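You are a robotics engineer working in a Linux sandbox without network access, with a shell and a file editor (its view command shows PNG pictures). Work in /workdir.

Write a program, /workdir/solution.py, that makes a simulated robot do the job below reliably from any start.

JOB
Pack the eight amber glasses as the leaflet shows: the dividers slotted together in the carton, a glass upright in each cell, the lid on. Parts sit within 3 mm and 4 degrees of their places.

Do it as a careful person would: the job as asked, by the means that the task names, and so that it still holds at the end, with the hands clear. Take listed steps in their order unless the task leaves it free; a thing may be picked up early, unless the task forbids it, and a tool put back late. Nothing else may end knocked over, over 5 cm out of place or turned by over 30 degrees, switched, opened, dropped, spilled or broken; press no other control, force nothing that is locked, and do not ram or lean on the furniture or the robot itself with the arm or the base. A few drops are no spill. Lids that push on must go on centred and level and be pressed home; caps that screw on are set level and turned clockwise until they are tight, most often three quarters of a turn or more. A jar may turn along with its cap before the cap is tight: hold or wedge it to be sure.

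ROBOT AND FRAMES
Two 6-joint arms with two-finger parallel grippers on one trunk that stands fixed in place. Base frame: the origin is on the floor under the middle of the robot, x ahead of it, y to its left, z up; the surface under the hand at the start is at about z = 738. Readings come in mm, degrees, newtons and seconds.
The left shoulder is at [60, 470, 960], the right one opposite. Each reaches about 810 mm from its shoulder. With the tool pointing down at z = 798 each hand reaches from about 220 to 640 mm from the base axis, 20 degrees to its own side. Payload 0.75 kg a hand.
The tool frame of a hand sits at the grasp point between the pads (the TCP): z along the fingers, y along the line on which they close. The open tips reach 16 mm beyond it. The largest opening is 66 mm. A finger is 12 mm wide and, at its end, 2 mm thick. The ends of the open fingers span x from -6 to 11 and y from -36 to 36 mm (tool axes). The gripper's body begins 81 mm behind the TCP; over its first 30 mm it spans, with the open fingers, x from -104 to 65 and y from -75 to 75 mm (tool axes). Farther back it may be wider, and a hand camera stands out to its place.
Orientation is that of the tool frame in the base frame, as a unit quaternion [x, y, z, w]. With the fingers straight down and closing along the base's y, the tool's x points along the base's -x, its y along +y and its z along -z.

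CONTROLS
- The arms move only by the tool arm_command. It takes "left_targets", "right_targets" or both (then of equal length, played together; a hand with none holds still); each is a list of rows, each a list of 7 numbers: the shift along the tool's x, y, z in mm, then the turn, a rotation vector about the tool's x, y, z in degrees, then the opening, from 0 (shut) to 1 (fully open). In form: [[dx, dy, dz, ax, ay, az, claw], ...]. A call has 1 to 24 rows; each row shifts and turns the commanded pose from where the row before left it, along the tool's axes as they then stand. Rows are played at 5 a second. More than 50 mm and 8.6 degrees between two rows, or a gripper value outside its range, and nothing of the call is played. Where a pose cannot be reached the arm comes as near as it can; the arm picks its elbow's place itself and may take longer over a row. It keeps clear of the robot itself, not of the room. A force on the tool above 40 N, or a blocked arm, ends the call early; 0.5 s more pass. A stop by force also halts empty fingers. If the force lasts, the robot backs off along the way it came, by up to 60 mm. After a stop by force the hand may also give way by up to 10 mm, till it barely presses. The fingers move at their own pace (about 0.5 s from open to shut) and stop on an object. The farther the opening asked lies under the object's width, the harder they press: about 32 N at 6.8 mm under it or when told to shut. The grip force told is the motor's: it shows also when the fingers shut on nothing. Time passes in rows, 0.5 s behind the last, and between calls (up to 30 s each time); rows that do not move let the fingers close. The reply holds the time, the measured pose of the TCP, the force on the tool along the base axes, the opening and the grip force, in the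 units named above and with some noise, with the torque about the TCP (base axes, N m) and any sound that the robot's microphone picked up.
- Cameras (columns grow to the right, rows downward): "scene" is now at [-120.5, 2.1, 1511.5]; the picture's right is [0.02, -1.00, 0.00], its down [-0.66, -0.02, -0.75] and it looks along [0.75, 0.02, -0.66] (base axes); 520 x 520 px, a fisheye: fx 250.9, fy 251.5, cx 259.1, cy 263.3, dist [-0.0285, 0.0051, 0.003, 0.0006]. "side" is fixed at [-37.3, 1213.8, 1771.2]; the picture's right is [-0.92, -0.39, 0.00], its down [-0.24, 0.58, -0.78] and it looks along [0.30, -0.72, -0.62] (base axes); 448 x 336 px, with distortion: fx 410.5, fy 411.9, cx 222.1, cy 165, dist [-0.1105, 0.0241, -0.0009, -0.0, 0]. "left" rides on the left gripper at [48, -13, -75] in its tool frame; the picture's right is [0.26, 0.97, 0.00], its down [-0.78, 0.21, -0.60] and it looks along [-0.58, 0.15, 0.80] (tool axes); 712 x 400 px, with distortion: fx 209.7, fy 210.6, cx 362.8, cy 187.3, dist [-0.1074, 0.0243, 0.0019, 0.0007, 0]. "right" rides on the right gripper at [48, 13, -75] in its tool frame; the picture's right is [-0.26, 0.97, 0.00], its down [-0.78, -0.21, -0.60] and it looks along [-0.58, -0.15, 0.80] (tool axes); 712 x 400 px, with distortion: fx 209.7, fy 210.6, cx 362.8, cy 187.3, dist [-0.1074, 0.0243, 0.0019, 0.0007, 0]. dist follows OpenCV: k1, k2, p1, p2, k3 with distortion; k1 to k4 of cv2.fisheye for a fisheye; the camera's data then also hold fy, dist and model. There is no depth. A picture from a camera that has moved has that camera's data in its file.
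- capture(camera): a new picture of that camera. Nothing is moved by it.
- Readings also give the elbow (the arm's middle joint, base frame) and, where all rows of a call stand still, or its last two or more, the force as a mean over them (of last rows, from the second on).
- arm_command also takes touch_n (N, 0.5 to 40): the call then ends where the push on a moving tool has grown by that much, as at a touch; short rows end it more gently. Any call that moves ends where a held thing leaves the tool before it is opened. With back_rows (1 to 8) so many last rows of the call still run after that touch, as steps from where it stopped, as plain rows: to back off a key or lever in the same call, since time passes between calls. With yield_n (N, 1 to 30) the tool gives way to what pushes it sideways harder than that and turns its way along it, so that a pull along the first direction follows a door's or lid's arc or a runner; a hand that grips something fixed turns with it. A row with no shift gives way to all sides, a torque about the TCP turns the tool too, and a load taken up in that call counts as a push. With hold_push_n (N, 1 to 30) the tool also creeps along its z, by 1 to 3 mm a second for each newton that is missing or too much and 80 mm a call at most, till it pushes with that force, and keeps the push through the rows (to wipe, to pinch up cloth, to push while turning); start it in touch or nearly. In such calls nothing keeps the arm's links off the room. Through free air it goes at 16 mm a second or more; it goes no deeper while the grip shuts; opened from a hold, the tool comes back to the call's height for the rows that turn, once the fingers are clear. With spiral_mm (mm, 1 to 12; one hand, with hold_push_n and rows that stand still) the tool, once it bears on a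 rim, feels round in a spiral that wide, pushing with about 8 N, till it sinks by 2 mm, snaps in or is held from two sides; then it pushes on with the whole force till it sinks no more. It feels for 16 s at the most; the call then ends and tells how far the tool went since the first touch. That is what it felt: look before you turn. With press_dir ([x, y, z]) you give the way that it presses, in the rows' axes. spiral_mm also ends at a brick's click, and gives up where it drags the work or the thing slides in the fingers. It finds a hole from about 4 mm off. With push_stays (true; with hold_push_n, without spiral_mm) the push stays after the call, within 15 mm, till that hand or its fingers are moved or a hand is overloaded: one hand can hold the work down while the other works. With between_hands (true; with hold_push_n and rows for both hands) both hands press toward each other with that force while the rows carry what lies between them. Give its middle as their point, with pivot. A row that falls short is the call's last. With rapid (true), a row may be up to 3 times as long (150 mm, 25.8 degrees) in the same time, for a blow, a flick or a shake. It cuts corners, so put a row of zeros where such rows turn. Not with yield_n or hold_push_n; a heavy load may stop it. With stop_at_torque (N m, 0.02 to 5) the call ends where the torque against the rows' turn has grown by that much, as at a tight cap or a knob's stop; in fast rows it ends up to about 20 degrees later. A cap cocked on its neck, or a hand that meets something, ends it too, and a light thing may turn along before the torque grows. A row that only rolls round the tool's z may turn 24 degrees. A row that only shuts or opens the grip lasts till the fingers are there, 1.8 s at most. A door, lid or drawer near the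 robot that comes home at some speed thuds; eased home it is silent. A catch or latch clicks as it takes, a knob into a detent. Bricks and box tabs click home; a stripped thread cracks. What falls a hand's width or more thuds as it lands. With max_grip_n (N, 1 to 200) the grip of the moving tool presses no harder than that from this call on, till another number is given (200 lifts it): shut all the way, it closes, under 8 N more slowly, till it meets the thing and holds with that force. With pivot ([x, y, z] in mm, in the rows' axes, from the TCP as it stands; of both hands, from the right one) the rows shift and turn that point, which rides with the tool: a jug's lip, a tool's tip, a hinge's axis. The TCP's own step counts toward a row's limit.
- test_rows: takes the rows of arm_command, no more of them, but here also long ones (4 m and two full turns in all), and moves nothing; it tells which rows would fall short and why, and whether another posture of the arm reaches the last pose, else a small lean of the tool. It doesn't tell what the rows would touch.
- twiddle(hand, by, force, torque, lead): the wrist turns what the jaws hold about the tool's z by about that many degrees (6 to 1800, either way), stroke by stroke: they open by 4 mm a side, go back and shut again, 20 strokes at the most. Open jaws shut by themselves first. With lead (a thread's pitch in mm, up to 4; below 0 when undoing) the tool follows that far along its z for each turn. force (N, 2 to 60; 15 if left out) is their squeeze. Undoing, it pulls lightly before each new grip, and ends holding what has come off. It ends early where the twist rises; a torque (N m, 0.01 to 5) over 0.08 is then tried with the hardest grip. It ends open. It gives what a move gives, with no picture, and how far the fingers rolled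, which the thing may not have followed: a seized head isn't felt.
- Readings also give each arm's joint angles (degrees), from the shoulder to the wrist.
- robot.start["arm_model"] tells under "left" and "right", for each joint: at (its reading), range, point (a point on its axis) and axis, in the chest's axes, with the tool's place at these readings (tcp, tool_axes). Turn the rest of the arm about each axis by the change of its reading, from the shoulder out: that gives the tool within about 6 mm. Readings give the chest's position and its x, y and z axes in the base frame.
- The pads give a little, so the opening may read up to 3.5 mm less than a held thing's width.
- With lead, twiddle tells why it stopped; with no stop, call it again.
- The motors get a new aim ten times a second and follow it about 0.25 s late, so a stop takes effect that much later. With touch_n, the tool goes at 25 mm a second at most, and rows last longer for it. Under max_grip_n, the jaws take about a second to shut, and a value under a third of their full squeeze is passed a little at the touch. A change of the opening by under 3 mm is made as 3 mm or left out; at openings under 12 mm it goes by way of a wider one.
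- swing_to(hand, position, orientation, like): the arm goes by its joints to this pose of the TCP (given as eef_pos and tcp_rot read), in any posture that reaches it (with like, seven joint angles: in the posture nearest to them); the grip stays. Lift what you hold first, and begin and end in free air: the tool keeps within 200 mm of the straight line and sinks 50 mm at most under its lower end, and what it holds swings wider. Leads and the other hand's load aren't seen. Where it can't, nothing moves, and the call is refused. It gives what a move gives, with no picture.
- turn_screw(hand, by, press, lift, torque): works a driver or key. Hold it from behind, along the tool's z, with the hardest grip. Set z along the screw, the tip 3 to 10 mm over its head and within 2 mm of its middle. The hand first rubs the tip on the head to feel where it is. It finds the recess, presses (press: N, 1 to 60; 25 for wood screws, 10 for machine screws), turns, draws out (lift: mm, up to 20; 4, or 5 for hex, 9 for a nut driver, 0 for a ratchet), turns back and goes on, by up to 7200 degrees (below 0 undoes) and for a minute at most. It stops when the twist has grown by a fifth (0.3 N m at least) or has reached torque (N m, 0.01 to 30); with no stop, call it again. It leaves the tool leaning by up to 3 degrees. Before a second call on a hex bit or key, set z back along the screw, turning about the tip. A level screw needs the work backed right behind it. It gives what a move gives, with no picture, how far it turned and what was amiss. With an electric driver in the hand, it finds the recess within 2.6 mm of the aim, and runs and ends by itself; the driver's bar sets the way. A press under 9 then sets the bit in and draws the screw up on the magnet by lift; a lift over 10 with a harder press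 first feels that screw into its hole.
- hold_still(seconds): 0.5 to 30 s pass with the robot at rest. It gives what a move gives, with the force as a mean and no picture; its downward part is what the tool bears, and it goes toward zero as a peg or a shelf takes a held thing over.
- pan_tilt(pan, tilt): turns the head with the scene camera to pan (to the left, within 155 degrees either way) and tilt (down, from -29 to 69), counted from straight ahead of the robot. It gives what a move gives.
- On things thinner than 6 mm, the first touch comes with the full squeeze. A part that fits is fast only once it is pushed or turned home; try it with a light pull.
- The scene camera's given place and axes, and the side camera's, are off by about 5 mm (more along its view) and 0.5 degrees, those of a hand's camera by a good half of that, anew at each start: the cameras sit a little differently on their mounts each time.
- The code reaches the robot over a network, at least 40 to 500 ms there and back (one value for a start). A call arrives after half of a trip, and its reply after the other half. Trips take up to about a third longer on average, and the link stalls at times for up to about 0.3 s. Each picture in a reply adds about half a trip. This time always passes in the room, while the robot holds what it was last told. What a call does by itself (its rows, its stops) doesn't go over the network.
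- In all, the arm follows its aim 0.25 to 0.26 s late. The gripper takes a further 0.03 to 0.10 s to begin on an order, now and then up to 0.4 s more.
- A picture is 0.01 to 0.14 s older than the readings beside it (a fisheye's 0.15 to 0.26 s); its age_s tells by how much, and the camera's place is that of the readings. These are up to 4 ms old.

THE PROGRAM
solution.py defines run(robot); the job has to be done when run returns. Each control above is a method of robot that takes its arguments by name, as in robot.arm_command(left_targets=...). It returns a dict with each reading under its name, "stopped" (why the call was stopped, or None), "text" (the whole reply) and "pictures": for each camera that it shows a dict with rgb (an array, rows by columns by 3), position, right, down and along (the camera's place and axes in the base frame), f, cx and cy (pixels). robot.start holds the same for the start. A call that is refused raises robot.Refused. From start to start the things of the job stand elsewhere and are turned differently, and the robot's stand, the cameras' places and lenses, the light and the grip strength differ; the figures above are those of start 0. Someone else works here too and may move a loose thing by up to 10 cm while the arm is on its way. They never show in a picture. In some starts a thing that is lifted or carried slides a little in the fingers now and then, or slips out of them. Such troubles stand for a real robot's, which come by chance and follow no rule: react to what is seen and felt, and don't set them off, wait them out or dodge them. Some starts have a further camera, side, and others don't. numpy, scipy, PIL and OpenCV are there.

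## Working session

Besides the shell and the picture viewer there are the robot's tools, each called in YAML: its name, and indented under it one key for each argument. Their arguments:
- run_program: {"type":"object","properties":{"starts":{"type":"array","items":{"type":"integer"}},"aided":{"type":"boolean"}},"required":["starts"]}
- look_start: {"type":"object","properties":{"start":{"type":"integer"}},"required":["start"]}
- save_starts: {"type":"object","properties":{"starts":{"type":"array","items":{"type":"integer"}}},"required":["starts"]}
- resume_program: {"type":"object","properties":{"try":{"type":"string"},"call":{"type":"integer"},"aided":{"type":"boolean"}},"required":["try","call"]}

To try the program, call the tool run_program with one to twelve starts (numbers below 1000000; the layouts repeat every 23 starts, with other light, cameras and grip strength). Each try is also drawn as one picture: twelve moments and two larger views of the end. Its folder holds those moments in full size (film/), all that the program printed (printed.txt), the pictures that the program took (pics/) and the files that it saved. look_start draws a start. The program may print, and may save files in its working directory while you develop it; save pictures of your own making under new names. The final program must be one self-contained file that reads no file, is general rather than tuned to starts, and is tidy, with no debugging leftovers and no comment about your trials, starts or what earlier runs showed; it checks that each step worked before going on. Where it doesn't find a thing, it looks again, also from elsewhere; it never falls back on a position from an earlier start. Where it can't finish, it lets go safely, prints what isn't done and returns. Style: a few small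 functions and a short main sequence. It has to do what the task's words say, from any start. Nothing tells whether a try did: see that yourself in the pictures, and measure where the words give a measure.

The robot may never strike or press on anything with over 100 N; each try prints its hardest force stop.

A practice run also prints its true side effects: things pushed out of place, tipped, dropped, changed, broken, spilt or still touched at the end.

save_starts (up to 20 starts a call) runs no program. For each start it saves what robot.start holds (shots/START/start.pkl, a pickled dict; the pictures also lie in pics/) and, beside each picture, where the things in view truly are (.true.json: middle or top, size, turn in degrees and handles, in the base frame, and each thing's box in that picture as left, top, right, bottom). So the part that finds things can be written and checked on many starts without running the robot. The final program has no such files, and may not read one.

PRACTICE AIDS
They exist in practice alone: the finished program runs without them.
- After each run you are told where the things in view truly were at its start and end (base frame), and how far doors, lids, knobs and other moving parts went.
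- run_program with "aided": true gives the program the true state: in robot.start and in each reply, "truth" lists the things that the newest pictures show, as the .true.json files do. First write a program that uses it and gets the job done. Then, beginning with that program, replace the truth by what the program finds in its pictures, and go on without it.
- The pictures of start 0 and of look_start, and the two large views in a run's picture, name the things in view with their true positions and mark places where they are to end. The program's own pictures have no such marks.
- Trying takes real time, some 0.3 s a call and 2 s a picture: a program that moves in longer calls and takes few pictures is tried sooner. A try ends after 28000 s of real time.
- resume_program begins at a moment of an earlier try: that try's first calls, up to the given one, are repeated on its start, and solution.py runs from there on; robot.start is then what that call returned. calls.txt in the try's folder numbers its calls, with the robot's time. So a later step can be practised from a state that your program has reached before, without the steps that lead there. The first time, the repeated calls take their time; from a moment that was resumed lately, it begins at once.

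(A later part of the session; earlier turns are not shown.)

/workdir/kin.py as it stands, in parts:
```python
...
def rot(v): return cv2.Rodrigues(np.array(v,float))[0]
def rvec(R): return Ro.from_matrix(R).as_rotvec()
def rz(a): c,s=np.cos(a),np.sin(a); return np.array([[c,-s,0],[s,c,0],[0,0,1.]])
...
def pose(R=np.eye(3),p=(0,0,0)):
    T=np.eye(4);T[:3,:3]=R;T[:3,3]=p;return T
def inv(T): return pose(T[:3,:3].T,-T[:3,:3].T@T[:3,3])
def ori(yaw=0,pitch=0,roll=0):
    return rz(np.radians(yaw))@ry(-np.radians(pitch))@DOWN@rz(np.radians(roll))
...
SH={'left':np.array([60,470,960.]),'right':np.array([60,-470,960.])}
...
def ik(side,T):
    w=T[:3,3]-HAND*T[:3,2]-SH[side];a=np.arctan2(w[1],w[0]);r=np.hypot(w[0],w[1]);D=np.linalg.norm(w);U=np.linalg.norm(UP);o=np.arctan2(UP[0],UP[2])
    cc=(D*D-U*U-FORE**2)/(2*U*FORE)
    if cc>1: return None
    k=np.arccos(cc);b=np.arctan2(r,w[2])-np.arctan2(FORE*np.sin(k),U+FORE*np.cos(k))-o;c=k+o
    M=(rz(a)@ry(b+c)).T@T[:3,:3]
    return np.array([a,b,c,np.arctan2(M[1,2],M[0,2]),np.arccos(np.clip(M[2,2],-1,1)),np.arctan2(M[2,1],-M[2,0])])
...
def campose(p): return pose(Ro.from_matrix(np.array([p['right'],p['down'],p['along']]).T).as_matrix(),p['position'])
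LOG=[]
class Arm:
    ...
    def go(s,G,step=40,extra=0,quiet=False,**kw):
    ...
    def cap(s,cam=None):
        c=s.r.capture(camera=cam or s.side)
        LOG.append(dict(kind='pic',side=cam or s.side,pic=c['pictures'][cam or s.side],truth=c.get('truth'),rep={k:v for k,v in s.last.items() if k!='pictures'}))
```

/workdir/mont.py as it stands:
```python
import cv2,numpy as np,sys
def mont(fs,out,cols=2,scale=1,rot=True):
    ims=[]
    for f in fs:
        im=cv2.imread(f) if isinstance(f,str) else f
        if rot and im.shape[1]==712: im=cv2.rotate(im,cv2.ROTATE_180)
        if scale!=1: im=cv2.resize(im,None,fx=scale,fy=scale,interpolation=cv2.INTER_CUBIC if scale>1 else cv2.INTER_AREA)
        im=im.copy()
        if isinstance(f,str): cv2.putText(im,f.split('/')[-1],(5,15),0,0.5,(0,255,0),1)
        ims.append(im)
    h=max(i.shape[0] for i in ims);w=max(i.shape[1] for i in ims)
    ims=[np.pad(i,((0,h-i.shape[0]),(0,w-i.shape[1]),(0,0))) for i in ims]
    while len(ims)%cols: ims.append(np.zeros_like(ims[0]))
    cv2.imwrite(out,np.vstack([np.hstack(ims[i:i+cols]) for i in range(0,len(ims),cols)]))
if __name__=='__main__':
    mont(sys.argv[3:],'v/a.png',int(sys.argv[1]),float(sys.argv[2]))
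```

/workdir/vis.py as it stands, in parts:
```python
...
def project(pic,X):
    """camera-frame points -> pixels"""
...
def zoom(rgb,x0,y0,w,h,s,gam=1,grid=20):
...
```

```bash
cd /workdir; cat > fit0.py <<'E'
from vis import *
def ring(a,b,z): 
    c=[(a,b,z),(-a,b,z),(-a,-b,z),(a,-b,z)]; return [(c[i],c[(i+1)%4]) for i in range(4)]
def posts(a,b,z0,z1): return [((i*a,j*b,z0),(i*a,j*b,z1)) for i in(1,-1) for j in(1,-1)]
def box(a,b,z0,z1,x=0,y=0): return ((x-a,y-b,z0),(x+a,y+b,z1))
G0=dict(band=26,na=122.5,nb=62.5,ia=118.5,ib=58.5,floor=4,lid=66,ha=33,hb=7,la=127.5,lb=67.5,ht=90,top=60,dl=117,ds=57.5,dt=2,dz=60,ba=127.5,bb=67.5)
def model(name,g):
    g=type('G',(),g)
    if name=='carton':
        w=(g.na-g.ia)/2;v=(g.nb-g.ib)/2
        return (ring(g.ba,g.bb,0)+ring(g.ba,g.bb,g.band)+ring(g.na,g.nb,g.band)+posts(g.ba,g.bb,0,g.band)+ring(g.na,g.nb,g.top)+ring(g.ia,g.ib,g.top)+posts(g.na,g.nb,g.band,g.top)+ring(g.ia,g.ib,g.floor),
          [box(g.ba,g.bb,0,g.floor)]+[b for s in(1,-1) for b in (box(w,g.nb,0,g.top,x=s*(g.ia+w)),box(g.na,v,0,g.top,y=s*(g.ib+v)),box(3,g.bb,0,g.band,x=s*(g.ba-3)),box(g.ba,3,0,g.band,y=s*(g.bb-3)))])
    if name=='lid': return ring(g.la,g.lb,0)+ring(g.la,g.lb,g.lid)+posts(g.la,g.lb,0,g.lid)+ring(g.ha,g.hb,g.ht)[::2],[box(g.la,g.lb,0,g.lid),box(45,g.hb,g.lid,g.ht)]
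    if name=='long': return ring(g.dl,g.dt,g.dz)+posts(g.dl,g.dt,14,g.dz)+ring(110,g.dt,8)[::2],[box(g.dl,g.dt,8,g.dz)]
    if name=='short': return ring(g.ds,g.dt,g.dz)+posts(g.ds,g.dt,14,g.dz),[box(g.ds,g.dt,8,g.dz)]
    if name=='block': return ring(40,64,22)+ring(40,64,0),[box(40,64,0,22)]
def samples(name,g):
    L0=np.array(model(name,G0)[0],float);L=np.array(model(name,g)[0],float);P=[];T=[];I=[]
    for i,((a0,b0),(a,b)) in enumerate(zip(L0,L)):
        n=max(1,int(np.linalg.norm(b0-a0)/4));t=(np.arange(n)+.5)/n
        P.append(a+t[:,None]*(b-a));T.append(np.tile((b-a)/np.linalg.norm(b-a),(n,1)));I+=[i]*n
    return np.vstack(P),np.vstack(T),np.array(I)
def apply(T,P): return P@T[:3,:3].T+T[:3,3]
def hidden(boxes,eye,P):
    B=np.array(boxes,float);d=(P-eye)[:,None]+1e-9
    a=(B[:,0]+.15-eye)/d;b=(B[:,1]-.15-eye)/d
    t0=np.minimum(a,b).max(2);t1=np.maximum(a,b).min(2)
    return ((t0<t1)&(t0<1)&(t1>0)).any(1)
MOUNT={'right':pose(Ro.from_matrix([[-0.2564,-0.7758,-0.5766],[0.9666,-0.2056,-0.153],[0,-0.5966,0.8026]]).as_matrix(),[48.1,13,-75]),
 'left':pose(Ro.from_matrix([[0.2564,-0.7758,-0.5766],[0.9666,0.2056,0.153],[0,-0.5966,0.8026]]).as_matrix(),[48.1,-13,-75])}
FING=[np.array(p,float) for p in ([(5,0,16),(-5,0,16),(17,5,-39),(17,24,-37),(-25,8,-58),(-25,26,-58)],[(17,5,-39),(17,24,-37),(24,6,-46),(24,25,-46),(23,7,-56),(23,26,-56),(-25,8,-58),(16,8,-59),(16,26,-59)],[(16,8,-59),(16,27,-59),(-22,8,-59),(-22,10,-90),(16,10,-85),(16,30,-85)])]
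def fmask(pic,side,w,grow=14):
    m=np.zeros(pic['rgb'].shape[:2],np.uint8)
    for s in (1,-1):
        for F in FING:
            X=apply(inv(MOUNT[side]),(F+[0,w/2,0])*[1,s,1]);X[:,2]=np.maximum(X[:,2],np.hypot(X[:,0],X[:,1])/2.6)
            cv2.fillConvexPoly(m,cv2.convexHull(project(pic,X).astype(np.int32)),1)
    return cv2.dilate(m,np.ones((grow,grow)))
def visible(pic,C,scene,k,g,mask):
    name,T=scene[k];P,Tn,I=samples(name,g);X=apply(T,P);Xc=apply(inv(C),X);uv=project(pic,Xc);h,w=mask.shape
    ok=(Xc[:,2]>np.hypot(Xc[:,0],Xc[:,1])/2.2)&(uv[:,0]>4)&(uv[:,0]<w-5)&(uv[:,1]>4)&(uv[:,1]<h-5)
    ok[ok]&=mask[uv[ok,1].astype(int),uv[ok,0].astype(int)]==0
    for n2,T2 in scene: ok&=~hidden(model(n2,g)[1],apply(inv(T2),C[:3,3]),apply(inv(T2),X))
    X,Xc,uv=X[ok],Xc[ok],uv[ok]
    D=np.stack([(project(pic,Xc+.1*C[i,:3])-uv)/.1 for i in range(3)],2)
    t=np.einsum('nij,nj->ni',D,Tn[ok]@T[:3,:3].T);t/=np.linalg.norm(t,axis=1)[:,None];n=t[:,::-1]*[1,-1]
    gv=np.einsum('ni,nij->nj',n,D)
    return uv,n,np.c_[gv,np.cross(X-C[:3,3],gv)],np.c_[np.full(ok.sum(),k),np.flatnonzero(ok),I[ok]]
from scipy.ndimage import gaussian_filter1d
def cands(img,uv,n,D,K=6):
    d=np.arange(-D-4,D+4.1,.5);t=n[:,::-1]*[-1,1];pr=0
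    for o in(-2,-1,0,1,2):
        m=(uv[:,None]+d[None,:,None]*n[:,None]+o*t[:,None]).astype(np.float32)
        pr=pr+cv2.remap(img,m[...,0],m[...,1],cv2.INTER_LINEAR,borderMode=cv2.BORDER_REPLICATE)/5
    gr=np.linalg.norm(gaussian_filter1d(pr,1.4,axis=1,order=1),axis=2)*2
    br=(pr[...,0]-pr[...,2])/(pr.sum(2)+20);br=np.maximum(np.roll(br,4,1),np.roll(br,-4,1))
    a,b=np.roll(gr,1,1),np.roll(gr,-1,1)
    s=np.where((gr>a)&(gr>=b)&(np.abs(d)<=D),gr**2/(gr**2+64),0)*np.clip((br-.06)/.08,0,1)
    pos=d+.25*(a-b)/np.minimum(a+b-2*gr,-1e-6)
    i=np.argsort(-s,1)[:,:K]
    return np.take_along_axis(pos,i,1),np.take_along_axis(s,i,1)
def search(A,pos,w,z0,sig,npart):
    rng=np.random.default_rng(0);Z=z0+np.r_[np.zeros((1,6)),rng.normal(size=(npart-1,6))]
    for s in sig:
        for _ in range(3):
            r=pos[None]-((Z-z0)@A.T)[...,None];k=w*np.exp(-.5*(r/s)**2);j=k.argmax(2)[...,None]
            k=np.take_along_axis(k,j,2)[...,0];r=np.take_along_axis(r,j,2)[...,0]
            W=k/(k+.15)/s**2*.3
            H=np.einsum('pn,ni,nj->pij',W,A,A,optimize=True)+np.eye(6)
            Z=Z+np.linalg.solve(H,((W*r)@A-Z)[...,None])[...,0]
        sc=k.sum(1)*.3-.5*(Z**2).sum(1);o=np.argsort(-sc)[:max(1,len(Z)//3)];Z=Z[o]
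    return Z[0],k[o[0]],np.take_along_axis(pos,j[o[0]],1)[:,0]
def fitcam(pic,side,width,scene,g,C0=None,sd=(6,.05)):
    img=pic['rgb'].astype(np.float32);mask=fmask(pic,side,width);first=C0 is None
    if first: C0=campose(pic)
    S=np.repeat(sd,3);z=np.zeros(6)
    for D,sig,npart in (((40,(10,5,3,2),120),(14,(3,2,1.2),1)) if first else ())+((5,(1.5,1),1),(4,(.8,),1)):
        d=S*z;C=pose(rot(d[3:])@C0[:3,:3],C0[:3,3]+d[:3])
        uv,n,J,ids=[np.concatenate(a) for a in zip(*[visible(pic,C,scene,k,g,mask) for k in range(len(scene))])]
        if len(uv)<40: return None
        pos,w=cands(img,uv,n,D);z,k,dd=search(J*S,pos,w,z,sig,npart)
    d=S*z;C=pose(rot(d[3:])@C0[:3,:3],C0[:3,3]+d[:3])
    return dict(C=C,uv=uv,n=n,k=k,d=dd,ids=ids)
def draw(pic,f,s=2):
    im=cv2.resize(pic['rgb'][...,::-1],None,fx=s,fy=s,interpolation=cv2.INTER_CUBIC)
    for p,k in zip(f['uv'],f['k']): cv2.circle(im,tuple(((p+.5)*s).astype(int)),1,(0,255,0) if k>.25 else (255,0,255),-1)
    return cv2.rotate(im,cv2.ROTATE_180)
NM={'glassware carton':'carton','carton lid':'lid','long divider':'long','short divider':'short'}
def truescene(truth):
    sc=[(NM[t['name']],pose(rz(np.radians(t['yaw'])),[*t['centre'][:2],t['foot_top_z'][0]-8*('divider' in t['name'])])) for t in truth if t['name'] in NM]
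    D=[T for n,T in sc if n in('long','short')]
    return sc+[('block',np.mean(D,0))]
E
cat > solution.py <<'E'
import sys; sys.path.insert(0,'/workdir')
from kin import *
def run(robot):
    LOG.clear()
    rng=np.random.default_rng(1)
    tr=robot.start['truth']; LOG.append(dict(kind='start',truth=tr))
    c=np.array([t for t in tr if t['name']=='glassware carton'][0]['centre'])
    A={s:Arm(robot,s) for s in('left','right')}
    for s,sg in (('left',1),('right',-1)): A[s].go(pose(ori(0),[330,sg*400,1020]),quiet=True)
    for s,sg,N in (('right',-1,36),('left',1,24)):
        a=A[s];n=0
        while n<N:
            p=c+[rng.uniform(-190,60),rng.uniform(-420,40) if s=='right' else rng.uniform(0,260),rng.uniform(110,200)]
            az=np.degrees(np.arctan2(*(p-SH[s])[1::-1]))
            G=pose(ori(az+rng.uniform(-50,50),rng.uniform(-5,40),rng.uniform(-70,70)),p);q=ik(s,G)
            if q is None or q[2]<np.radians(30) or q[4]<.5 or q[4]>1.9: continue
            v=inv(G)@np.r_[c if s=='left' or p[1]>c[1]-200 else c+[0,-270,0],1]
            if abs(v[1])>70 or v[0]<-170 or v[0]>40: continue
            a.go(G,extra=2,quiet=True);a.cap();n+=1
        a.go(pose(ori(0),[330,sg*400,1020]),quiet=True)
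    pickle.dump(LOG,open('log.pkl','wb'))
E
```

```text
(no output)
```

run_program:
  starts: [13,18,2,10]
  aided: true

```text
start 13: the program ran to its end; ended at 179 s after 124 calls; force stops 0; side effects: none; picture: runs/006_start13/film.png
truly, at the start (base frame, mm): glassware carton middle [492.0, 13.0, 774.0], turned -91.0 degrees; long divider middle [435.0, -274.0, 778.0], turned 14.0 degrees; short divider middle [412.0, -181.0, 778.0], turned 14.0 degrees; short divider middle [420.0, -212.0, 778.0], turned 14.0 degrees; short divider middle [428.0, -243.0, 778.0], turned 14.0 degrees; amber glass middle [652.0, -151.0, 785.0], turned -131.0 degrees; amber glass middle [612.0, 55.0, 785.0], turned 27.0 degrees; amber glass middle [375.0, 334.0, 785.0], turned -11.0 degrees; amber glass middle [335.0, 60.0, 785.0], turned 163.0 degrees; amber glass middle [434.0, 210.0, 785.0], turned -99.0 degrees; amber glass middle [584.0, 342.0, 785.0], turned 64.0 degrees; amber glass middle [486.0, 440.0, 785.0], turned 27.0 degrees; amber glass middle [292.0, 217.0, 785.0], turned -55.0 degrees; carton lid middle [527.0, -467.0, 789.0], turned 66.0 degrees; slotted block middle [424.0, -228.0, 755.0], turned 14.0 degrees; arrow block middle [450.0, 513.0, 773.0], turned -86.0 degrees
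truly, at the end (base frame, mm): glassware carton middle [492.0, 13.0, 774.0], turned -91.0 degrees; long divider middle [435.0, -274.0, 778.0], turned 14.0 degrees; short divider middle [412.0, -181.0, 778.0], turned 14.0 degrees; short divider middle [420.0, -212.0, 778.0], turned 14.0 degrees; short divider middle [428.0, -243.0, 778.0], turned 14.0 degrees; amber glass middle [652.0, -151.0, 785.0], turned -131.0 degrees; amber glass middle [612.0, 55.0, 785.0], turned 27.0 degrees; amber glass middle [375.0, 334.0, 785.0], turned -11.0 degrees; amber glass middle [335.0, 60.0, 785.0], turned 163.0 degrees; amber glass middle [434.0, 210.0, 785.0], turned -99.0 degrees; amber glass middle [584.0, 342.0, 785.0], turned 64.0 degrees; amber glass middle [486.0, 440.0, 785.0], turned 27.0 degrees; amber glass middle [292.0, 217.0, 785.0], turned -55.0 degrees; carton lid middle [527.0, -467.0, 789.0], turned 66.0 degrees; arrow block middle [450.0, 513.0, 773.0], turned -86.0 degrees; slotted block middle [424.0, -228.0, 755.0], turned 14.0 degrees

start 18: the program ran to its end; ended at 234 s after 124 calls; force stops 0; side effects: none; picture: runs/006_start18/film.png
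truly, at the start (base frame, mm): glassware carton middle [407.0, -84.0, 763.0], turned -163.0 degrees; long divider middle [535.0, -315.0, 767.0], turned -4.0 degrees; short divider middle [541.0, -219.0, 767.0], turned -4.0 degrees; short divider middle [539.0, -251.0, 767.0], turned -4.0 degrees; short divider middle [537.0, -283.0, 767.0], turned -4.0 degrees; amber glass middle [456.0, 187.0, 773.0], turned 95.0 degrees; amber glass middle [547.0, 234.0, 773.0], turned -155.0 degrees; amber glass middle [730.0, 305.0, 773.0], turned 91.0 degrees; amber glass middle [689.0, -73.0, 773.0], turned 135.0 degrees; amber glass middle [650.0, 307.0, 773.0], turned 99.0 degrees; amber glass middle [516.0, 390.0, 773.0], turned -163.0 degrees; amber glass middle [349.0, 296.0, 773.0], turned 94.0 degrees; amber glass middle [584.0, 91.0, 773.0], turned -159.0 degrees; carton lid middle [599.0, -496.0, 778.0], turned 174.0 degrees; slotted block middle [538.0, -267.0, 744.0], turned -4.0 degrees; arrow block middle [454.0, 459.0, 762.0], turned -84.0 degrees
truly, at the end (base frame, mm): glassware carton middle [407.0, -84.0, 763.0], turned -163.0 degrees; long divider middle [535.0, -315.0, 767.0], turned -4.0 degrees; short divider middle [541.0, -219.0, 767.0], turned -4.0 degrees; short divider middle [539.0, -251.0, 767.0], turned -4.0 degrees; short divider middle [537.0, -283.0, 767.0], turned -4.0 degrees; amber glass middle [456.0, 187.0, 773.0], turned 95.0 degrees; amber glass middle [547.0, 234.0, 773.0], turned -155.0 degrees; amber glass middle [730.0, 305.0, 773.0], turned 91.0 degrees; amber glass middle [689.0, -73.0, 773.0], turned 135.0 degrees; amber glass middle [650.0, 307.0, 773.0], turned 99.0 degrees; amber glass middle [516.0, 390.0, 773.0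], turned -163.0 degrees; amber glass middle [349.0, 296.0, 773.0], turned 94.0 degrees; amber glass middle [584.0, 91.0, 773.0], turned -159.0 degrees; carton lid middle [599.0, -496.0, 778.0], turned 174.0 degrees; arrow block middle [454.0, 459.0, 762.0], turned -84.0 degrees; letter f block middle [452.0, 539.0, 762.0], turned -92.0 degrees

start 2: the program ran to its end; ended at 240 s after 124 calls; force stops 0; side effects: none; picture: runs/006_start2/film.png
truly, at the start (base frame, mm): glassware carton middle [382.0, -92.0, 770.0], turned -3.0 degrees; long divider middle [498.0, -323.0, 774.0], turned -2.0 degrees; short divider middle [502.0, -227.0, 774.0], turned -2.0 degrees; short divider middle [500.0, -259.0, 774.0], turned -2.0 degrees; short divider middle [499.0, -291.0, 774.0], turned -2.0 degrees; amber glass middle [604.0, 301.0, 780.0], turned -55.0 degrees; amber glass middle [619.0, -76.0, 780.0], turned -179.0 degrees; amber glass middle [364.0, 395.0, 780.0], turned 148.0 degrees; amber glass middle [363.0, 252.0, 780.0], turned -138.0 degrees; amber glass middle [650.0, 215.0, 780.0], turned -85.0 degrees; amber glass middle [545.0, 68.0, 780.0], turned -156.0 degrees; amber glass middle [287.0, 88.0, 780.0], turned 105.0 degrees; amber glass middle [521.0, 257.0, 780.0], turned -25.0 degrees; carton lid middle [553.0, -520.0, 785.0], turned -48.0 degrees; slotted block middle [500.0, -275.0, 751.0], turned -2.0 degrees
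truly, at the end (base frame, mm): glassware carton middle [382.0, -92.0, 770.0], turned -3.0 degrees; long divider middle [498.0, -323.0, 774.0], turned -2.0 degrees; short divider middle [502.0, -227.0, 774.0], turned -2.0 degrees; short divider middle [500.0, -259.0, 774.0], turned -2.0 degrees; short divider middle [499.0, -291.0, 774.0], turned -2.0 degrees; amber glass middle [604.0, 301.0, 780.0], turned -55.0 degrees; amber glass middle [619.0, -76.0, 780.0], turned -179.0 degrees; amber glass middle [364.0, 395.0, 780.0], turned 148.0 degrees; amber glass middle [363.0, 252.0, 780.0], turned -138.0 degrees; amber glass middle [650.0, 215.0, 780.0], turned -85.0 degrees; amber glass middle [545.0, 68.0, 780.0], turned -156.0 degrees; amber glass middle [287.0, 88.0, 780.0], turned 105.0 degrees; amber glass middle [521.0, 257.0, 780.0], turned -25.0 degrees; carton lid middle [553.0, -520.0, 785.0], turned -48.0 degrees; arrow block middle [458.0, 453.0, 769.0], turned -90.0 degrees; letter f block middle [463.0, 533.0, 769.0], turned -97.0 degrees

start 10: the program ran to its end; ended at 234 s after 124 calls; force stops 0; side effects: none; picture: runs/006_start10/film.png
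truly, at the start (base frame, mm): glassware carton middle [431.0, -88.0, 768.0], turned -8.0 degrees; long divider middle [525.0, -335.0, 772.0], turned 4.0 degrees; short divider middle [519.0, -239.0, 772.0], turned 4.0 degrees; short divider middle [521.0, -271.0, 772.0], turned 4.0 degrees; short divider middle [523.0, -303.0, 772.0], turned 4.0 degrees; amber glass middle [638.0, 45.0, 778.0], turned -18.0 degrees; amber glass middle [567.0, 139.0, 778.0], turned -140.0 degrees; amber glass middle [467.0, 160.0, 778.0], turned -82.0 degrees; amber glass middle [493.0, 84.0, 778.0], turned 128.0 degrees; amber glass middle [583.0, 239.0, 778.0], turned 19.0 degrees; amber glass middle [655.0, 166.0, 778.0], turned 133.0 degrees; amber glass middle [644.0, -95.0, 778.0], turned 95.0 degrees; amber glass middle [406.0, 313.0, 778.0], turned -14.0 degrees; carton lid middle [619.0, -503.0, 783.0], turned -158.0 degrees; arrow block middle [477.0, 426.0, 767.0], turned -85.0 degrees; letter u block middle [587.0, 427.0, 767.0], turned -94.0 degrees
truly, at the end (base frame, mm): glassware carton middle [431.0, -88.0, 768.0], turned -8.0 degrees; long divider middle [525.0, -335.0, 772.0], turned 4.0 degrees; short divider middle [519.0, -239.0, 772.0], turned 4.0 degrees; short divider middle [521.0, -271.0, 772.0], turned 4.0 degrees; short divider middle [523.0, -303.0, 772.0], turned 4.0 degrees; amber glass middle [638.0, 45.0, 778.0], turned -18.0 degrees; amber glass middle [567.0, 139.0, 778.0], turned -140.0 degrees; amber glass middle [467.0, 160.0, 778.0], turned -82.0 degrees; amber glass middle [493.0, 84.0, 778.0], turned 128.0 degrees; amber glass middle [583.0, 239.0, 778.0], turned 19.0 degrees; amber glass middle [655.0, 166.0, 778.0], turned 133.0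 degrees; amber glass middle [644.0, -95.0, 778.0], turned 95.0 degrees; amber glass middle [406.0, 313.0, 778.0], turned -14.0 degrees; carton lid middle [619.0, -503.0, 783.0], turned -158.0 degrees; arrow block middle [477.0, 426.0, 767.0], turned -85.0 degrees; letter f block middle [476.0, 506.0, 767.0], turned -92.0 degrees
```

```bash
cd /workdir; cat > e1.py <<'E'
from fit0 import *
from mont import mont
import sys
OUT={}
for st in (13,18,2,10):
    L=pickle.load(open(f'runs/006_start{st}/log.pkl','rb'));sc=truescene(L[0]['truth'])
    P=[l for l in L if l['kind']=='pic'];F=[]
    for l in P:
        f=fitcam(l['pic'],l['side'],66,sc,G0);F.append(f)
        if f and st==13 and len(F)%4==0:
            C0=campose(l['pic']);print(l['side'],len(f['k']),f['k'].mean().round(2),f['C'][:3,3]-C0[:3,3],np.degrees(rvec(f['C'][:3,:3]@C0[:3,:3].T)))
    OUT[st]=F
    if st==13: mont([draw(P[i]['pic'],F[i]) for i in (3,7)],'v/a.png',1,rot=False)
pickle.dump(OUT,open('/tmp/f1.pkl','wb'))
E
time python3 e1.py
```

```text
right 1048 0.23 [ 3.36 -2.17 -0.51] [-0.61 -2.78  0.29]
right 365 0.22 [-7.9  0.   0.3] [ 2.25 -5.02  2.46]
right 579 0.13 [-10.56  -0.47  -1.9 ] [ 0.33 -5.67 -0.53]
right 775 0.11 [-1.36  7.63 -5.97] [-0.68  0.04  1.64]
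right 545 0.08 [ 2.4   4.11 -6.32] [ 1.26 -2.69 -0.89]
right 424 0.13 [-8.65  6.63 -4.55] [ 1.71 -3.05 -1.21]
right 1229 0.14 [ 7.85  4.19 -4.27] [ 0.74 -1.78  2.26]
right 1226 0.11 [  8.41   8.25 -11.11] [ 1.08 -2.43  2.46]
right 795 0.1 [-5.   -1.81 -8.04] [0.44 0.92 3.51]
left 1188 0.18 [ -6.41 -16.22  -6.59] [2.74 3.84 4.17]
left 806 0.17 [ 6.09 -4.89 -6.53] [-2.15  1.48  5.14]
left 1283 0.16 [ -2.14 -12.62  -9.25] [1.54 2.16 4.21]
left 737 0.15 [  4.9   -0.75 -11.06] [-0.97  1.77  5.19]
left 1394 0.2 [  4.14  -8.04 -10.41] [0.62 2.99 2.13]
left 1521 0.17 [-13.02 -12.57  -8.79] [1.71 2.53 5.68]
real	0m39.543s
user	1m8.396s
sys	0m1.177s
```

View /workdir/v/a.png

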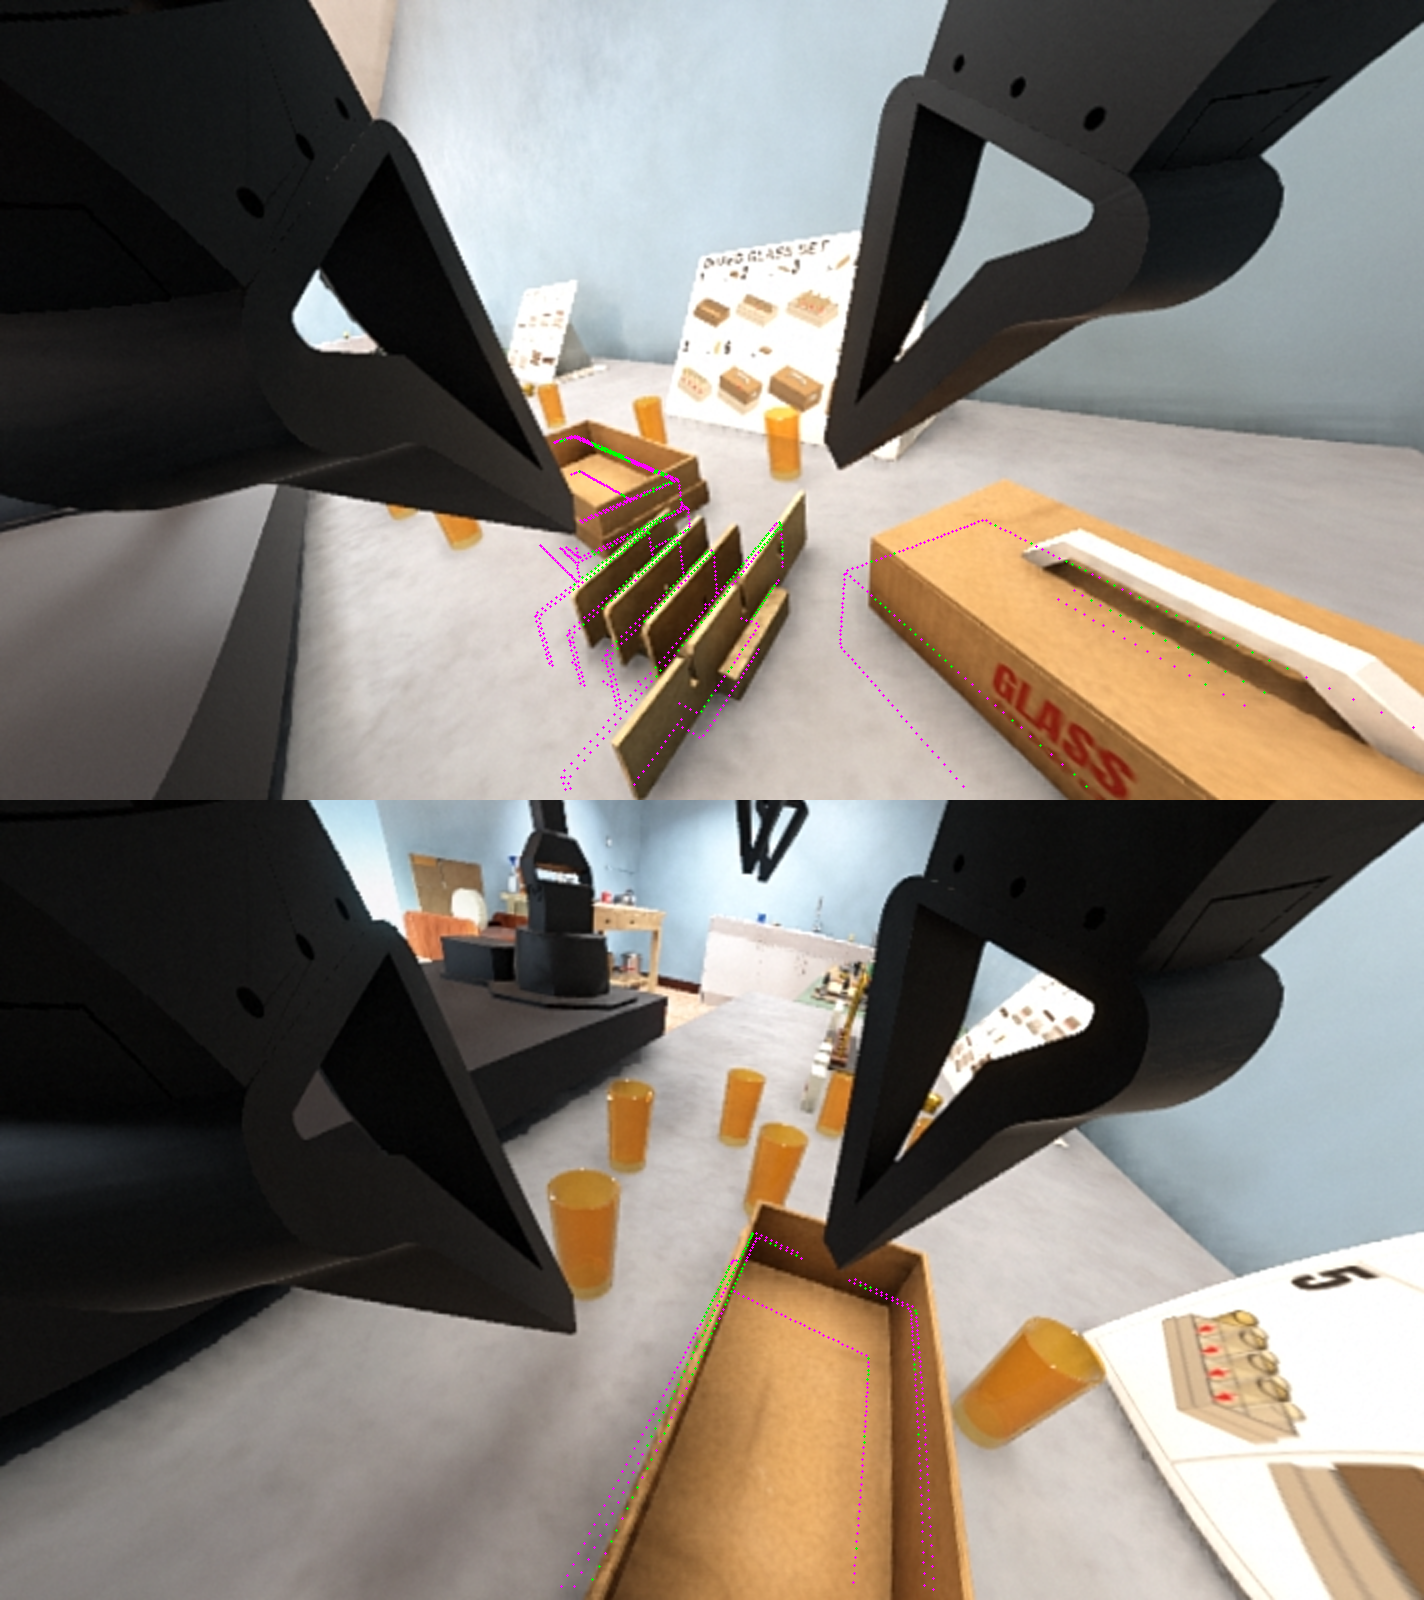

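```bash
cd /workdir; sed -i 's/search(J\*S,/search(-J*S,/' fit0.py; export OPENBLAS_NUM_THREADS=1; time python3 e1.py
```

```text
right 1137 0.71 [-3.48  0.58 -2.47] [0.01 1.89 0.72]
right 429 0.82 [ 3.64 -5.1   1.13] [-1.76  1.7  -0.66]
right 617 0.74 [-2.45  0.35 -1.03] [-0.14  1.78  0.38]
right 627 0.63 [ 1.66 -3.65  0.56] [-0.73 -0.74 -1.33]
right 602 0.7 [ 1.81 -0.17  3.9 ] [-1.29  2.78 -0.15]
right 475 0.68 [ 2.63 -5.33  0.31] [-1.06  2.19 -0.5 ]
right 1248 0.66 [1.37 1.26 0.66] [-1.14  1.29 -1.27]
right 1162 0.73 [1.89 2.71 1.01] [-1.56  1.27 -1.11]
right 761 0.7 [7.13 3.25 0.17] [-1.12 -0.54 -1.34]
left 1158 0.7 [5.24 2.77 2.77] [-0.67 -0.96 -1.64]
left 868 0.7 [-2.1   1.45  2.83] [ 0.71 -0.4  -2.09]
left 1394 0.65 [3.89 2.21 4.78] [-0.44 -0.45 -2.07]
left 717 0.7 [-1.86  0.12  4.14] [ 0.36 -0.64 -2.05]
left 1460 0.72 [1.98 3.07 5.74] [ 0.03 -1.04 -1.81]
left 1479 0.7 [4.07 3.01 6.24] [-0.22 -0.9  -1.85]
real	0m38.955s
user	0m38.245s
sys	0m1.160s
```

View /workdir/v/a.png

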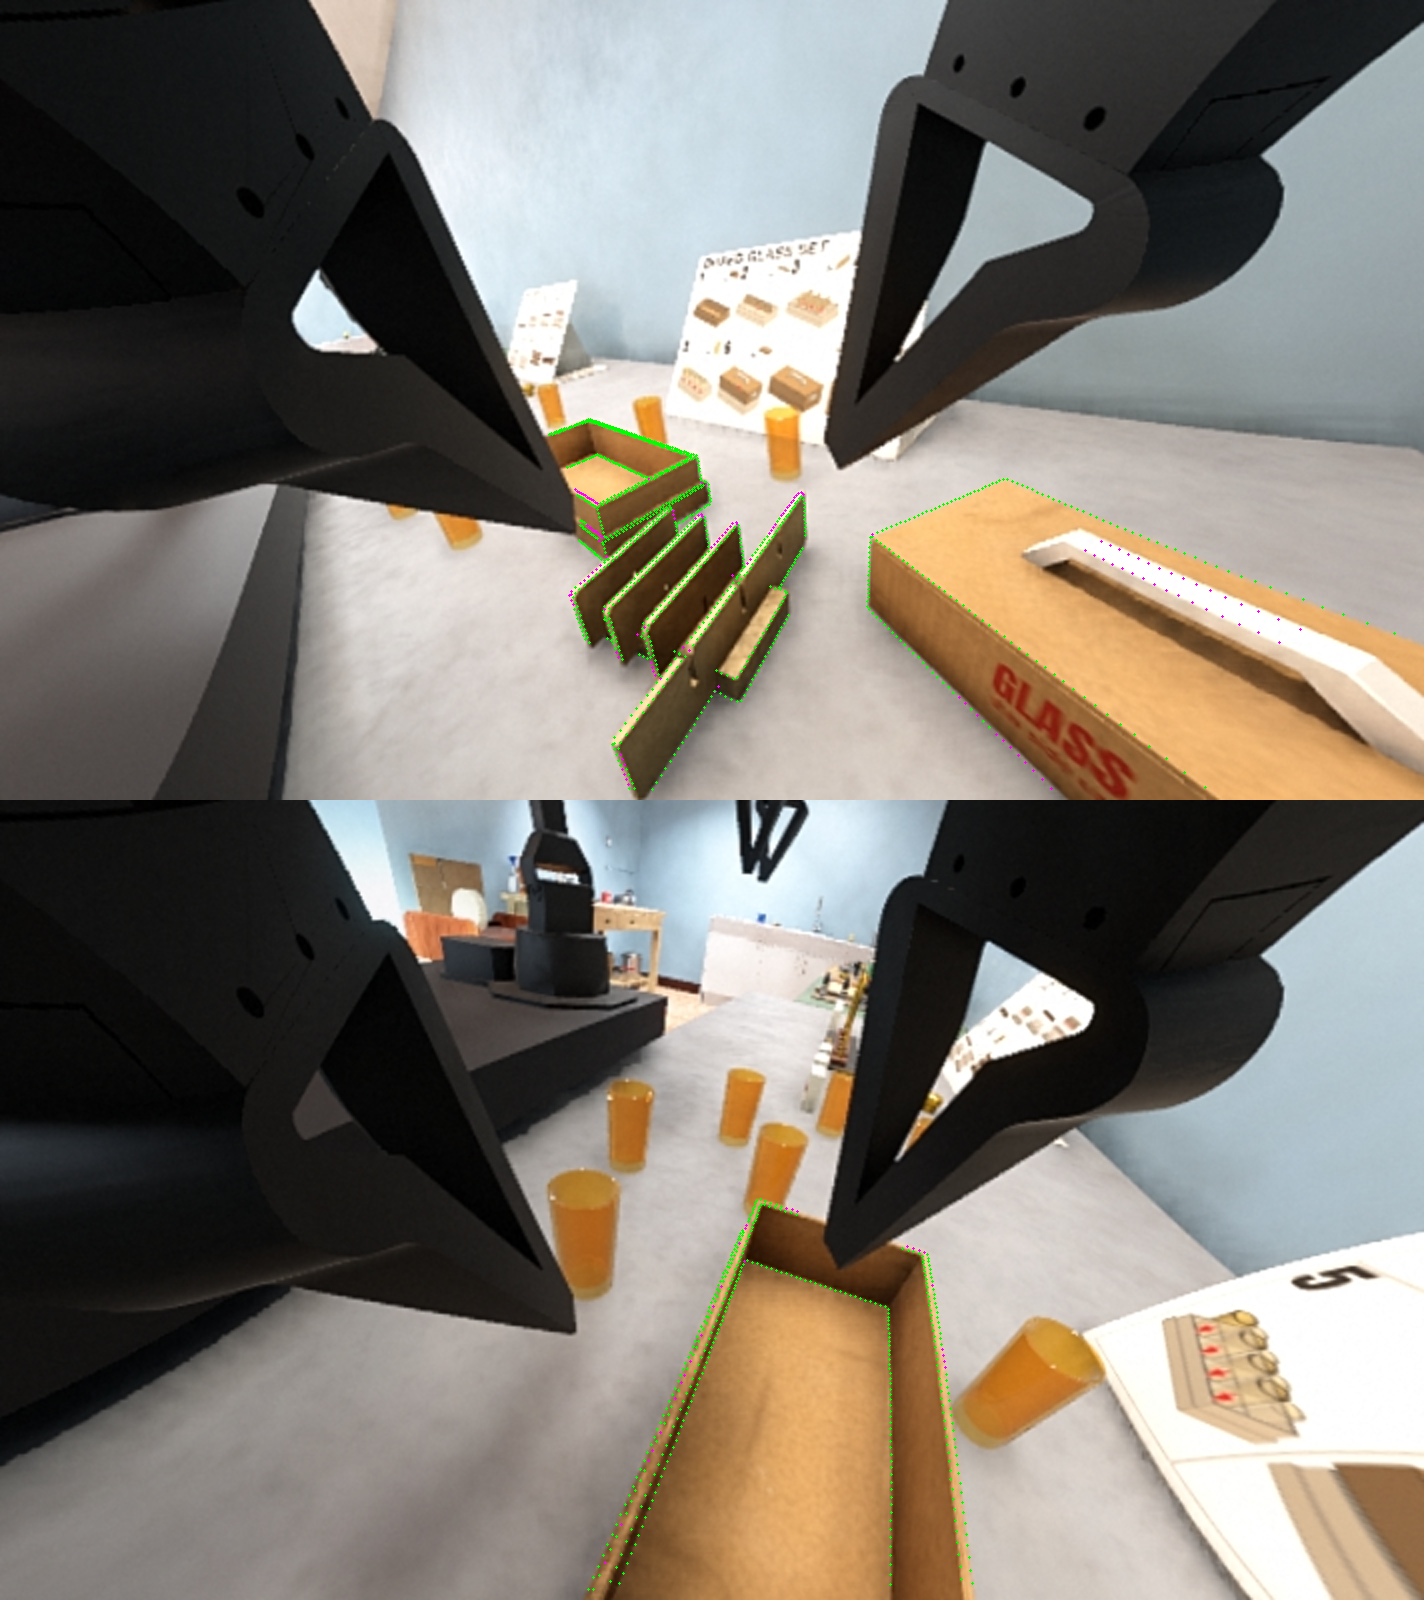

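```bash
cd /workdir; cat > e2.py <<'E'
from fit0 import *
import scipy.sparse as sp, scipy.sparse.linalg as sl
OUT=pickle.load(open('/tmp/f1.pkl','rb'))
D={}
for st in OUT:
    L=pickle.load(open(f'runs/006_start{st}/log.pkl','rb'));D[st]=([l for l in L if l['kind']=='pic'],truescene(L[0]['truth']))
g=dict(G0);g['hb']=6;names=[k for k in g if k not in('ha',)]
OZ={st:np.zeros((len(D[st][1]),4)) for st in D};SC0={st:list(D[st][1]) for st in D}
for it in range(5):
    Hg=np.zeros((len(names),)*2);bg=np.zeros(len(names));store={}
    for st in D:
        P,sc=D[st];m=len(names)+4*len(sc);H=np.zeros((m,m));b=np.zeros(m)
        for i,l in enumerate(P):
            f=OUT[st][i]
            if f is None: continue
            f=fitcam(l['pic'],l['side'],66,sc,g,f['C'] if f['k'].mean()>.45 or it>2 else None);OUT[st][i]=f
            if f is None or f['k'].mean()<.4: continue
            C=f['C'];pic=l['pic'];mask=fmask(pic,l['side'],66)
            uv,n,J,ids=[np.concatenate(a) for a in zip(*[visible(pic,C,sc,k,g,mask) for k in range(len(sc))])]
            pos,w=cands(pic['rgb'].astype(np.float32),uv,n,4);k=w*np.exp(-.5*(pos/1.2)**2);j=k.argmax(1);r=pos[np.arange(len(j)),j];k=k.max(1);W=k/(k+.15)*np.minimum(1,np.linalg.norm(J[:,:3],axis=1))**3
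            f['H']=J.T@(W[:,None]*J)
            A=np.zeros((len(r),m))
            for o,(nm,T) in enumerate(sc):
                s=ids[:,0]==o;P0=samples(nm,g)[0][ids[s,1]];gl=J[s,:3]@T[:3,:3]
                if (it,nm) not in store: store[it,nm]=np.array([samples(nm,{**g,q:g[q]+1})[0]-samples(nm,g)[0] for q in names])
                A[s,:len(names)]=np.einsum('qni,ni->nq',store[it,nm][:,ids[s,1]],gl)
                cr=np.cross(P0,gl);A[s,len(names)+4*o:len(names)+4*o+4]=np.c_[gl[:,:2],cr[:,2],cr[:,0]*(nm in('long','short'))]
            Hc=f['H']+np.diag([.01]*3+[100]*3);B=A.T@(W[:,None]*J)
            H+=A.T@(W[:,None]*A)-B@np.linalg.solve(Hc,B.T);b+=A.T@(W*r)-B@np.linalg.solve(Hc,J.T@(W*r))
        n=len(names);pr=np.tile([1,1,3e3,3e3],len(sc))*5.;Ho=H[n:,n:]+np.diag(pr);bo=b[n:]-pr*OZ[st].ravel()
        Hg+=H[:n,:n]-H[:n,n:]@np.linalg.solve(Ho,H[n:,:n]);bg+=b[:n]-H[:n,n:]@np.linalg.solve(Ho,bo);store[st]=(Ho,bo,H[n:,:n])
    pr=np.array([1e4 if q in('ba','la') else .5 for q in names])
    dg=np.linalg.solve(Hg+np.diag(pr),bg-pr*np.array([g[q]-G0[q] for q in names]))
    for q,d in zip(names,dg): g[q]+=d
    for st in D:
        Ho,bo,B=store[st];OZ[st]+=np.linalg.solve(Ho,bo-B@dg).reshape(-1,4)
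        D[st][1][:]=[(nm,T@pose(rot([z[3],0,z[2]]),[z[0],z[1],0])) for (nm,T),z in zip(SC0[st],OZ[st])]
    print({q:round(float(g[q]),2) for q in names})
for st in D: print(st,(OZ[st]*[1,1,57.3,57.3]).ravel(),np.sort([f['k'].mean() if f else 0 for f in OUT[st]])[[0,1,2,3,5,10,30]])
pickle.dump((OUT,g,{st:D[st][1] for st in D}),open('f2.pkl','wb'))
E
export OPENBLAS_NUM_THREADS=1; time python3 e2.py
```

```text
{'band': 26.69, 'na': 122.73, 'nb': 62.57, 'ia': 119.02, 'ib': 58.87, 'floor': 4.43, 'lid': 63.87, 'hb': 8.34, 'la': 127.5, 'lb': 67.19, 'ht': 89.13, 'top': 58.91, 'dl': 117.15, 'ds': 57.38, 'dt': 2.07, 'dz': 59.4, 'ba': 127.49, 'bb': 67.4}
{'band': 26.88, 'na': 122.85, 'nb': 62.51, 'ia': 119.22, 'ib': 59.0, 'floor': 4.3, 'lid': 63.51, 'hb': 8.59, 'la': 127.5, 'lb': 67.14, 'ht': 88.77, 'top': 58.57, 'dl': 117.1, 'ds': 57.33, 'dt': 2.09, 'dz': 59.49, 'ba': 127.5, 'bb': 67.38}
{'band': 26.93, 'na': 122.9, 'nb': 62.44, 'ia': 119.29, 'ib': 59.03, 'floor': 4.2, 'lid': 63.5, 'hb': 8.65, 'la': 127.5, 'lb': 67.14, 'ht': 88.74, 'top': 58.43, 'dl': 117.1, 'ds': 57.32, 'dt': 2.11, 'dz': 59.62, 'ba': 127.5, 'bb': 67.35}
{'band': 26.93, 'na': 122.91, 'nb': 62.41, 'ia': 119.31, 'ib': 59.05, 'floor': 4.13, 'lid': 63.5, 'hb': 8.65, 'la': 127.5, 'lb': 67.14, 'ht': 88.72, 'top': 58.34, 'dl': 117.09, 'ds': 57.31, 'dt': 2.12, 'dz': 59.69, 'ba': 127.5, 'bb': 67.34}
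{'band': 26.92, 'na': 122.92, 'nb': 62.4, 'ia': 119.31, 'ib': 59.06, 'floor': 4.08, 'lid': 63.5, 'hb': 8.66, 'la': 127.5, 'lb': 67.14, 'ht': 88.71, 'top': 58.28, 'dl': 117.08, 'ds': 57.3, 'dt': 2.12, 'dz': 59.72, 'ba': 127.5, 'bb': 67.33}
13 [-0.45 -0.31  0.04  0.    0.14 -0.32 -0.38 -0.02  0.5   0.16 -0.35  0.16 -0.04 -0.05 -0.35 -0.02 -0.44  0.11 -0.31  0.17 -0.28 -0.25  0.16  0.    0.02 -0.07 -0.32  0.  ] [0.65 0.67 0.67 0.68 0.69 0.7  0.76]
18 [-0.16 -1.   -0.41  0.   -0.   -0.24  0.32  0.24 -0.37 -0.04  0.43  0.39  0.08 -0.29  0.34  0.14 -0.04 -0.08  0.25  0.4  -0.29  0.08 -0.48  0.    0.24 -0.21  0.28  0.  ] [0.64 0.67 0.67 0.67 0.67 0.68 0.71]
2 [-0.21  0.45 -0.27  0.    0.16 -0.09 -0.18  0.05 -0.78  0.13 -0.    0.36  0.3   0.09 -0.04  0.18  0.18 -0.16 -0.25  0.02  0.61 -0.22  0.1   0.    0.06  0.13 -0.16  0.  ] [0.46 0.5  0.52 0.54 0.54 0.56 0.66]
10 [-1.02  0.84 -0.19  0.    0.25 -0.15 -0.37  0.03 -0.24  0.14 -0.43  0.43  0.21 -0.05 -0.4   0.16  0.04 -0.12 -0.48  0.18  0.03  1.07  0.51  0.    0.27  0.12 -0.38  0.  ] [0.6  0.61 0.62 0.62 0.66 0.67 0.7 ]
real	1m23.731s
user	1m22.899s
sys	0m0.318s
```

```bash
cd /workdir; cat > /tmp/a.py <<'E'
import sys; sys.path.insert(0,'/workdir')
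from fit0 import *
from mont import mont
OUT,g,SC=pickle.load(open('f2.pkl','rb'))
c=[]
for st in (13,18):
    P=[l for l in pickle.load(open(f'runs/006_start{st}/log.pkl','rb')) if l['kind']=='pic']
    T=SC[st][0][1]
    for l,f in zip(P,OUT[st]):
        m=fmask(l['pic'],l['side'],66,40)
        for a in(1,-1):
            for b in(1,-1):
                X=apply(inv(f['C'])@T,np.array([[a*121,b*61,50.]]))[0];u=project(l['pic'],X)
                if X[2]>40 and 160<u[0]<560 and 50<u[1]<350 and not m[int(u[1]),int(u[0])]: c.append((np.linalg.norm(X),l,u))
c.sort(key=lambda t:t[0])
mont([cv2.rotate(zoom(l['pic']['rgb'],int(u[0])-45,int(u[1])-45,90,90,4,1,0),cv2.ROTATE_180) for d,l,u in c[:8]],'v/a.png',4)
print([t[0] for t in c[:8]])
E
python3 /tmp/a.py
```

```text
[np.float64(164.8104374624365), np.float64(169.3021916077267), np.float64(169.65977925553102), np.float64(175.11660072737797), np.float64(186.57086842124255), np.float64(187.2789559401949), np.float64(191.7624027093832), np.float64(193.04372884030226)]
```

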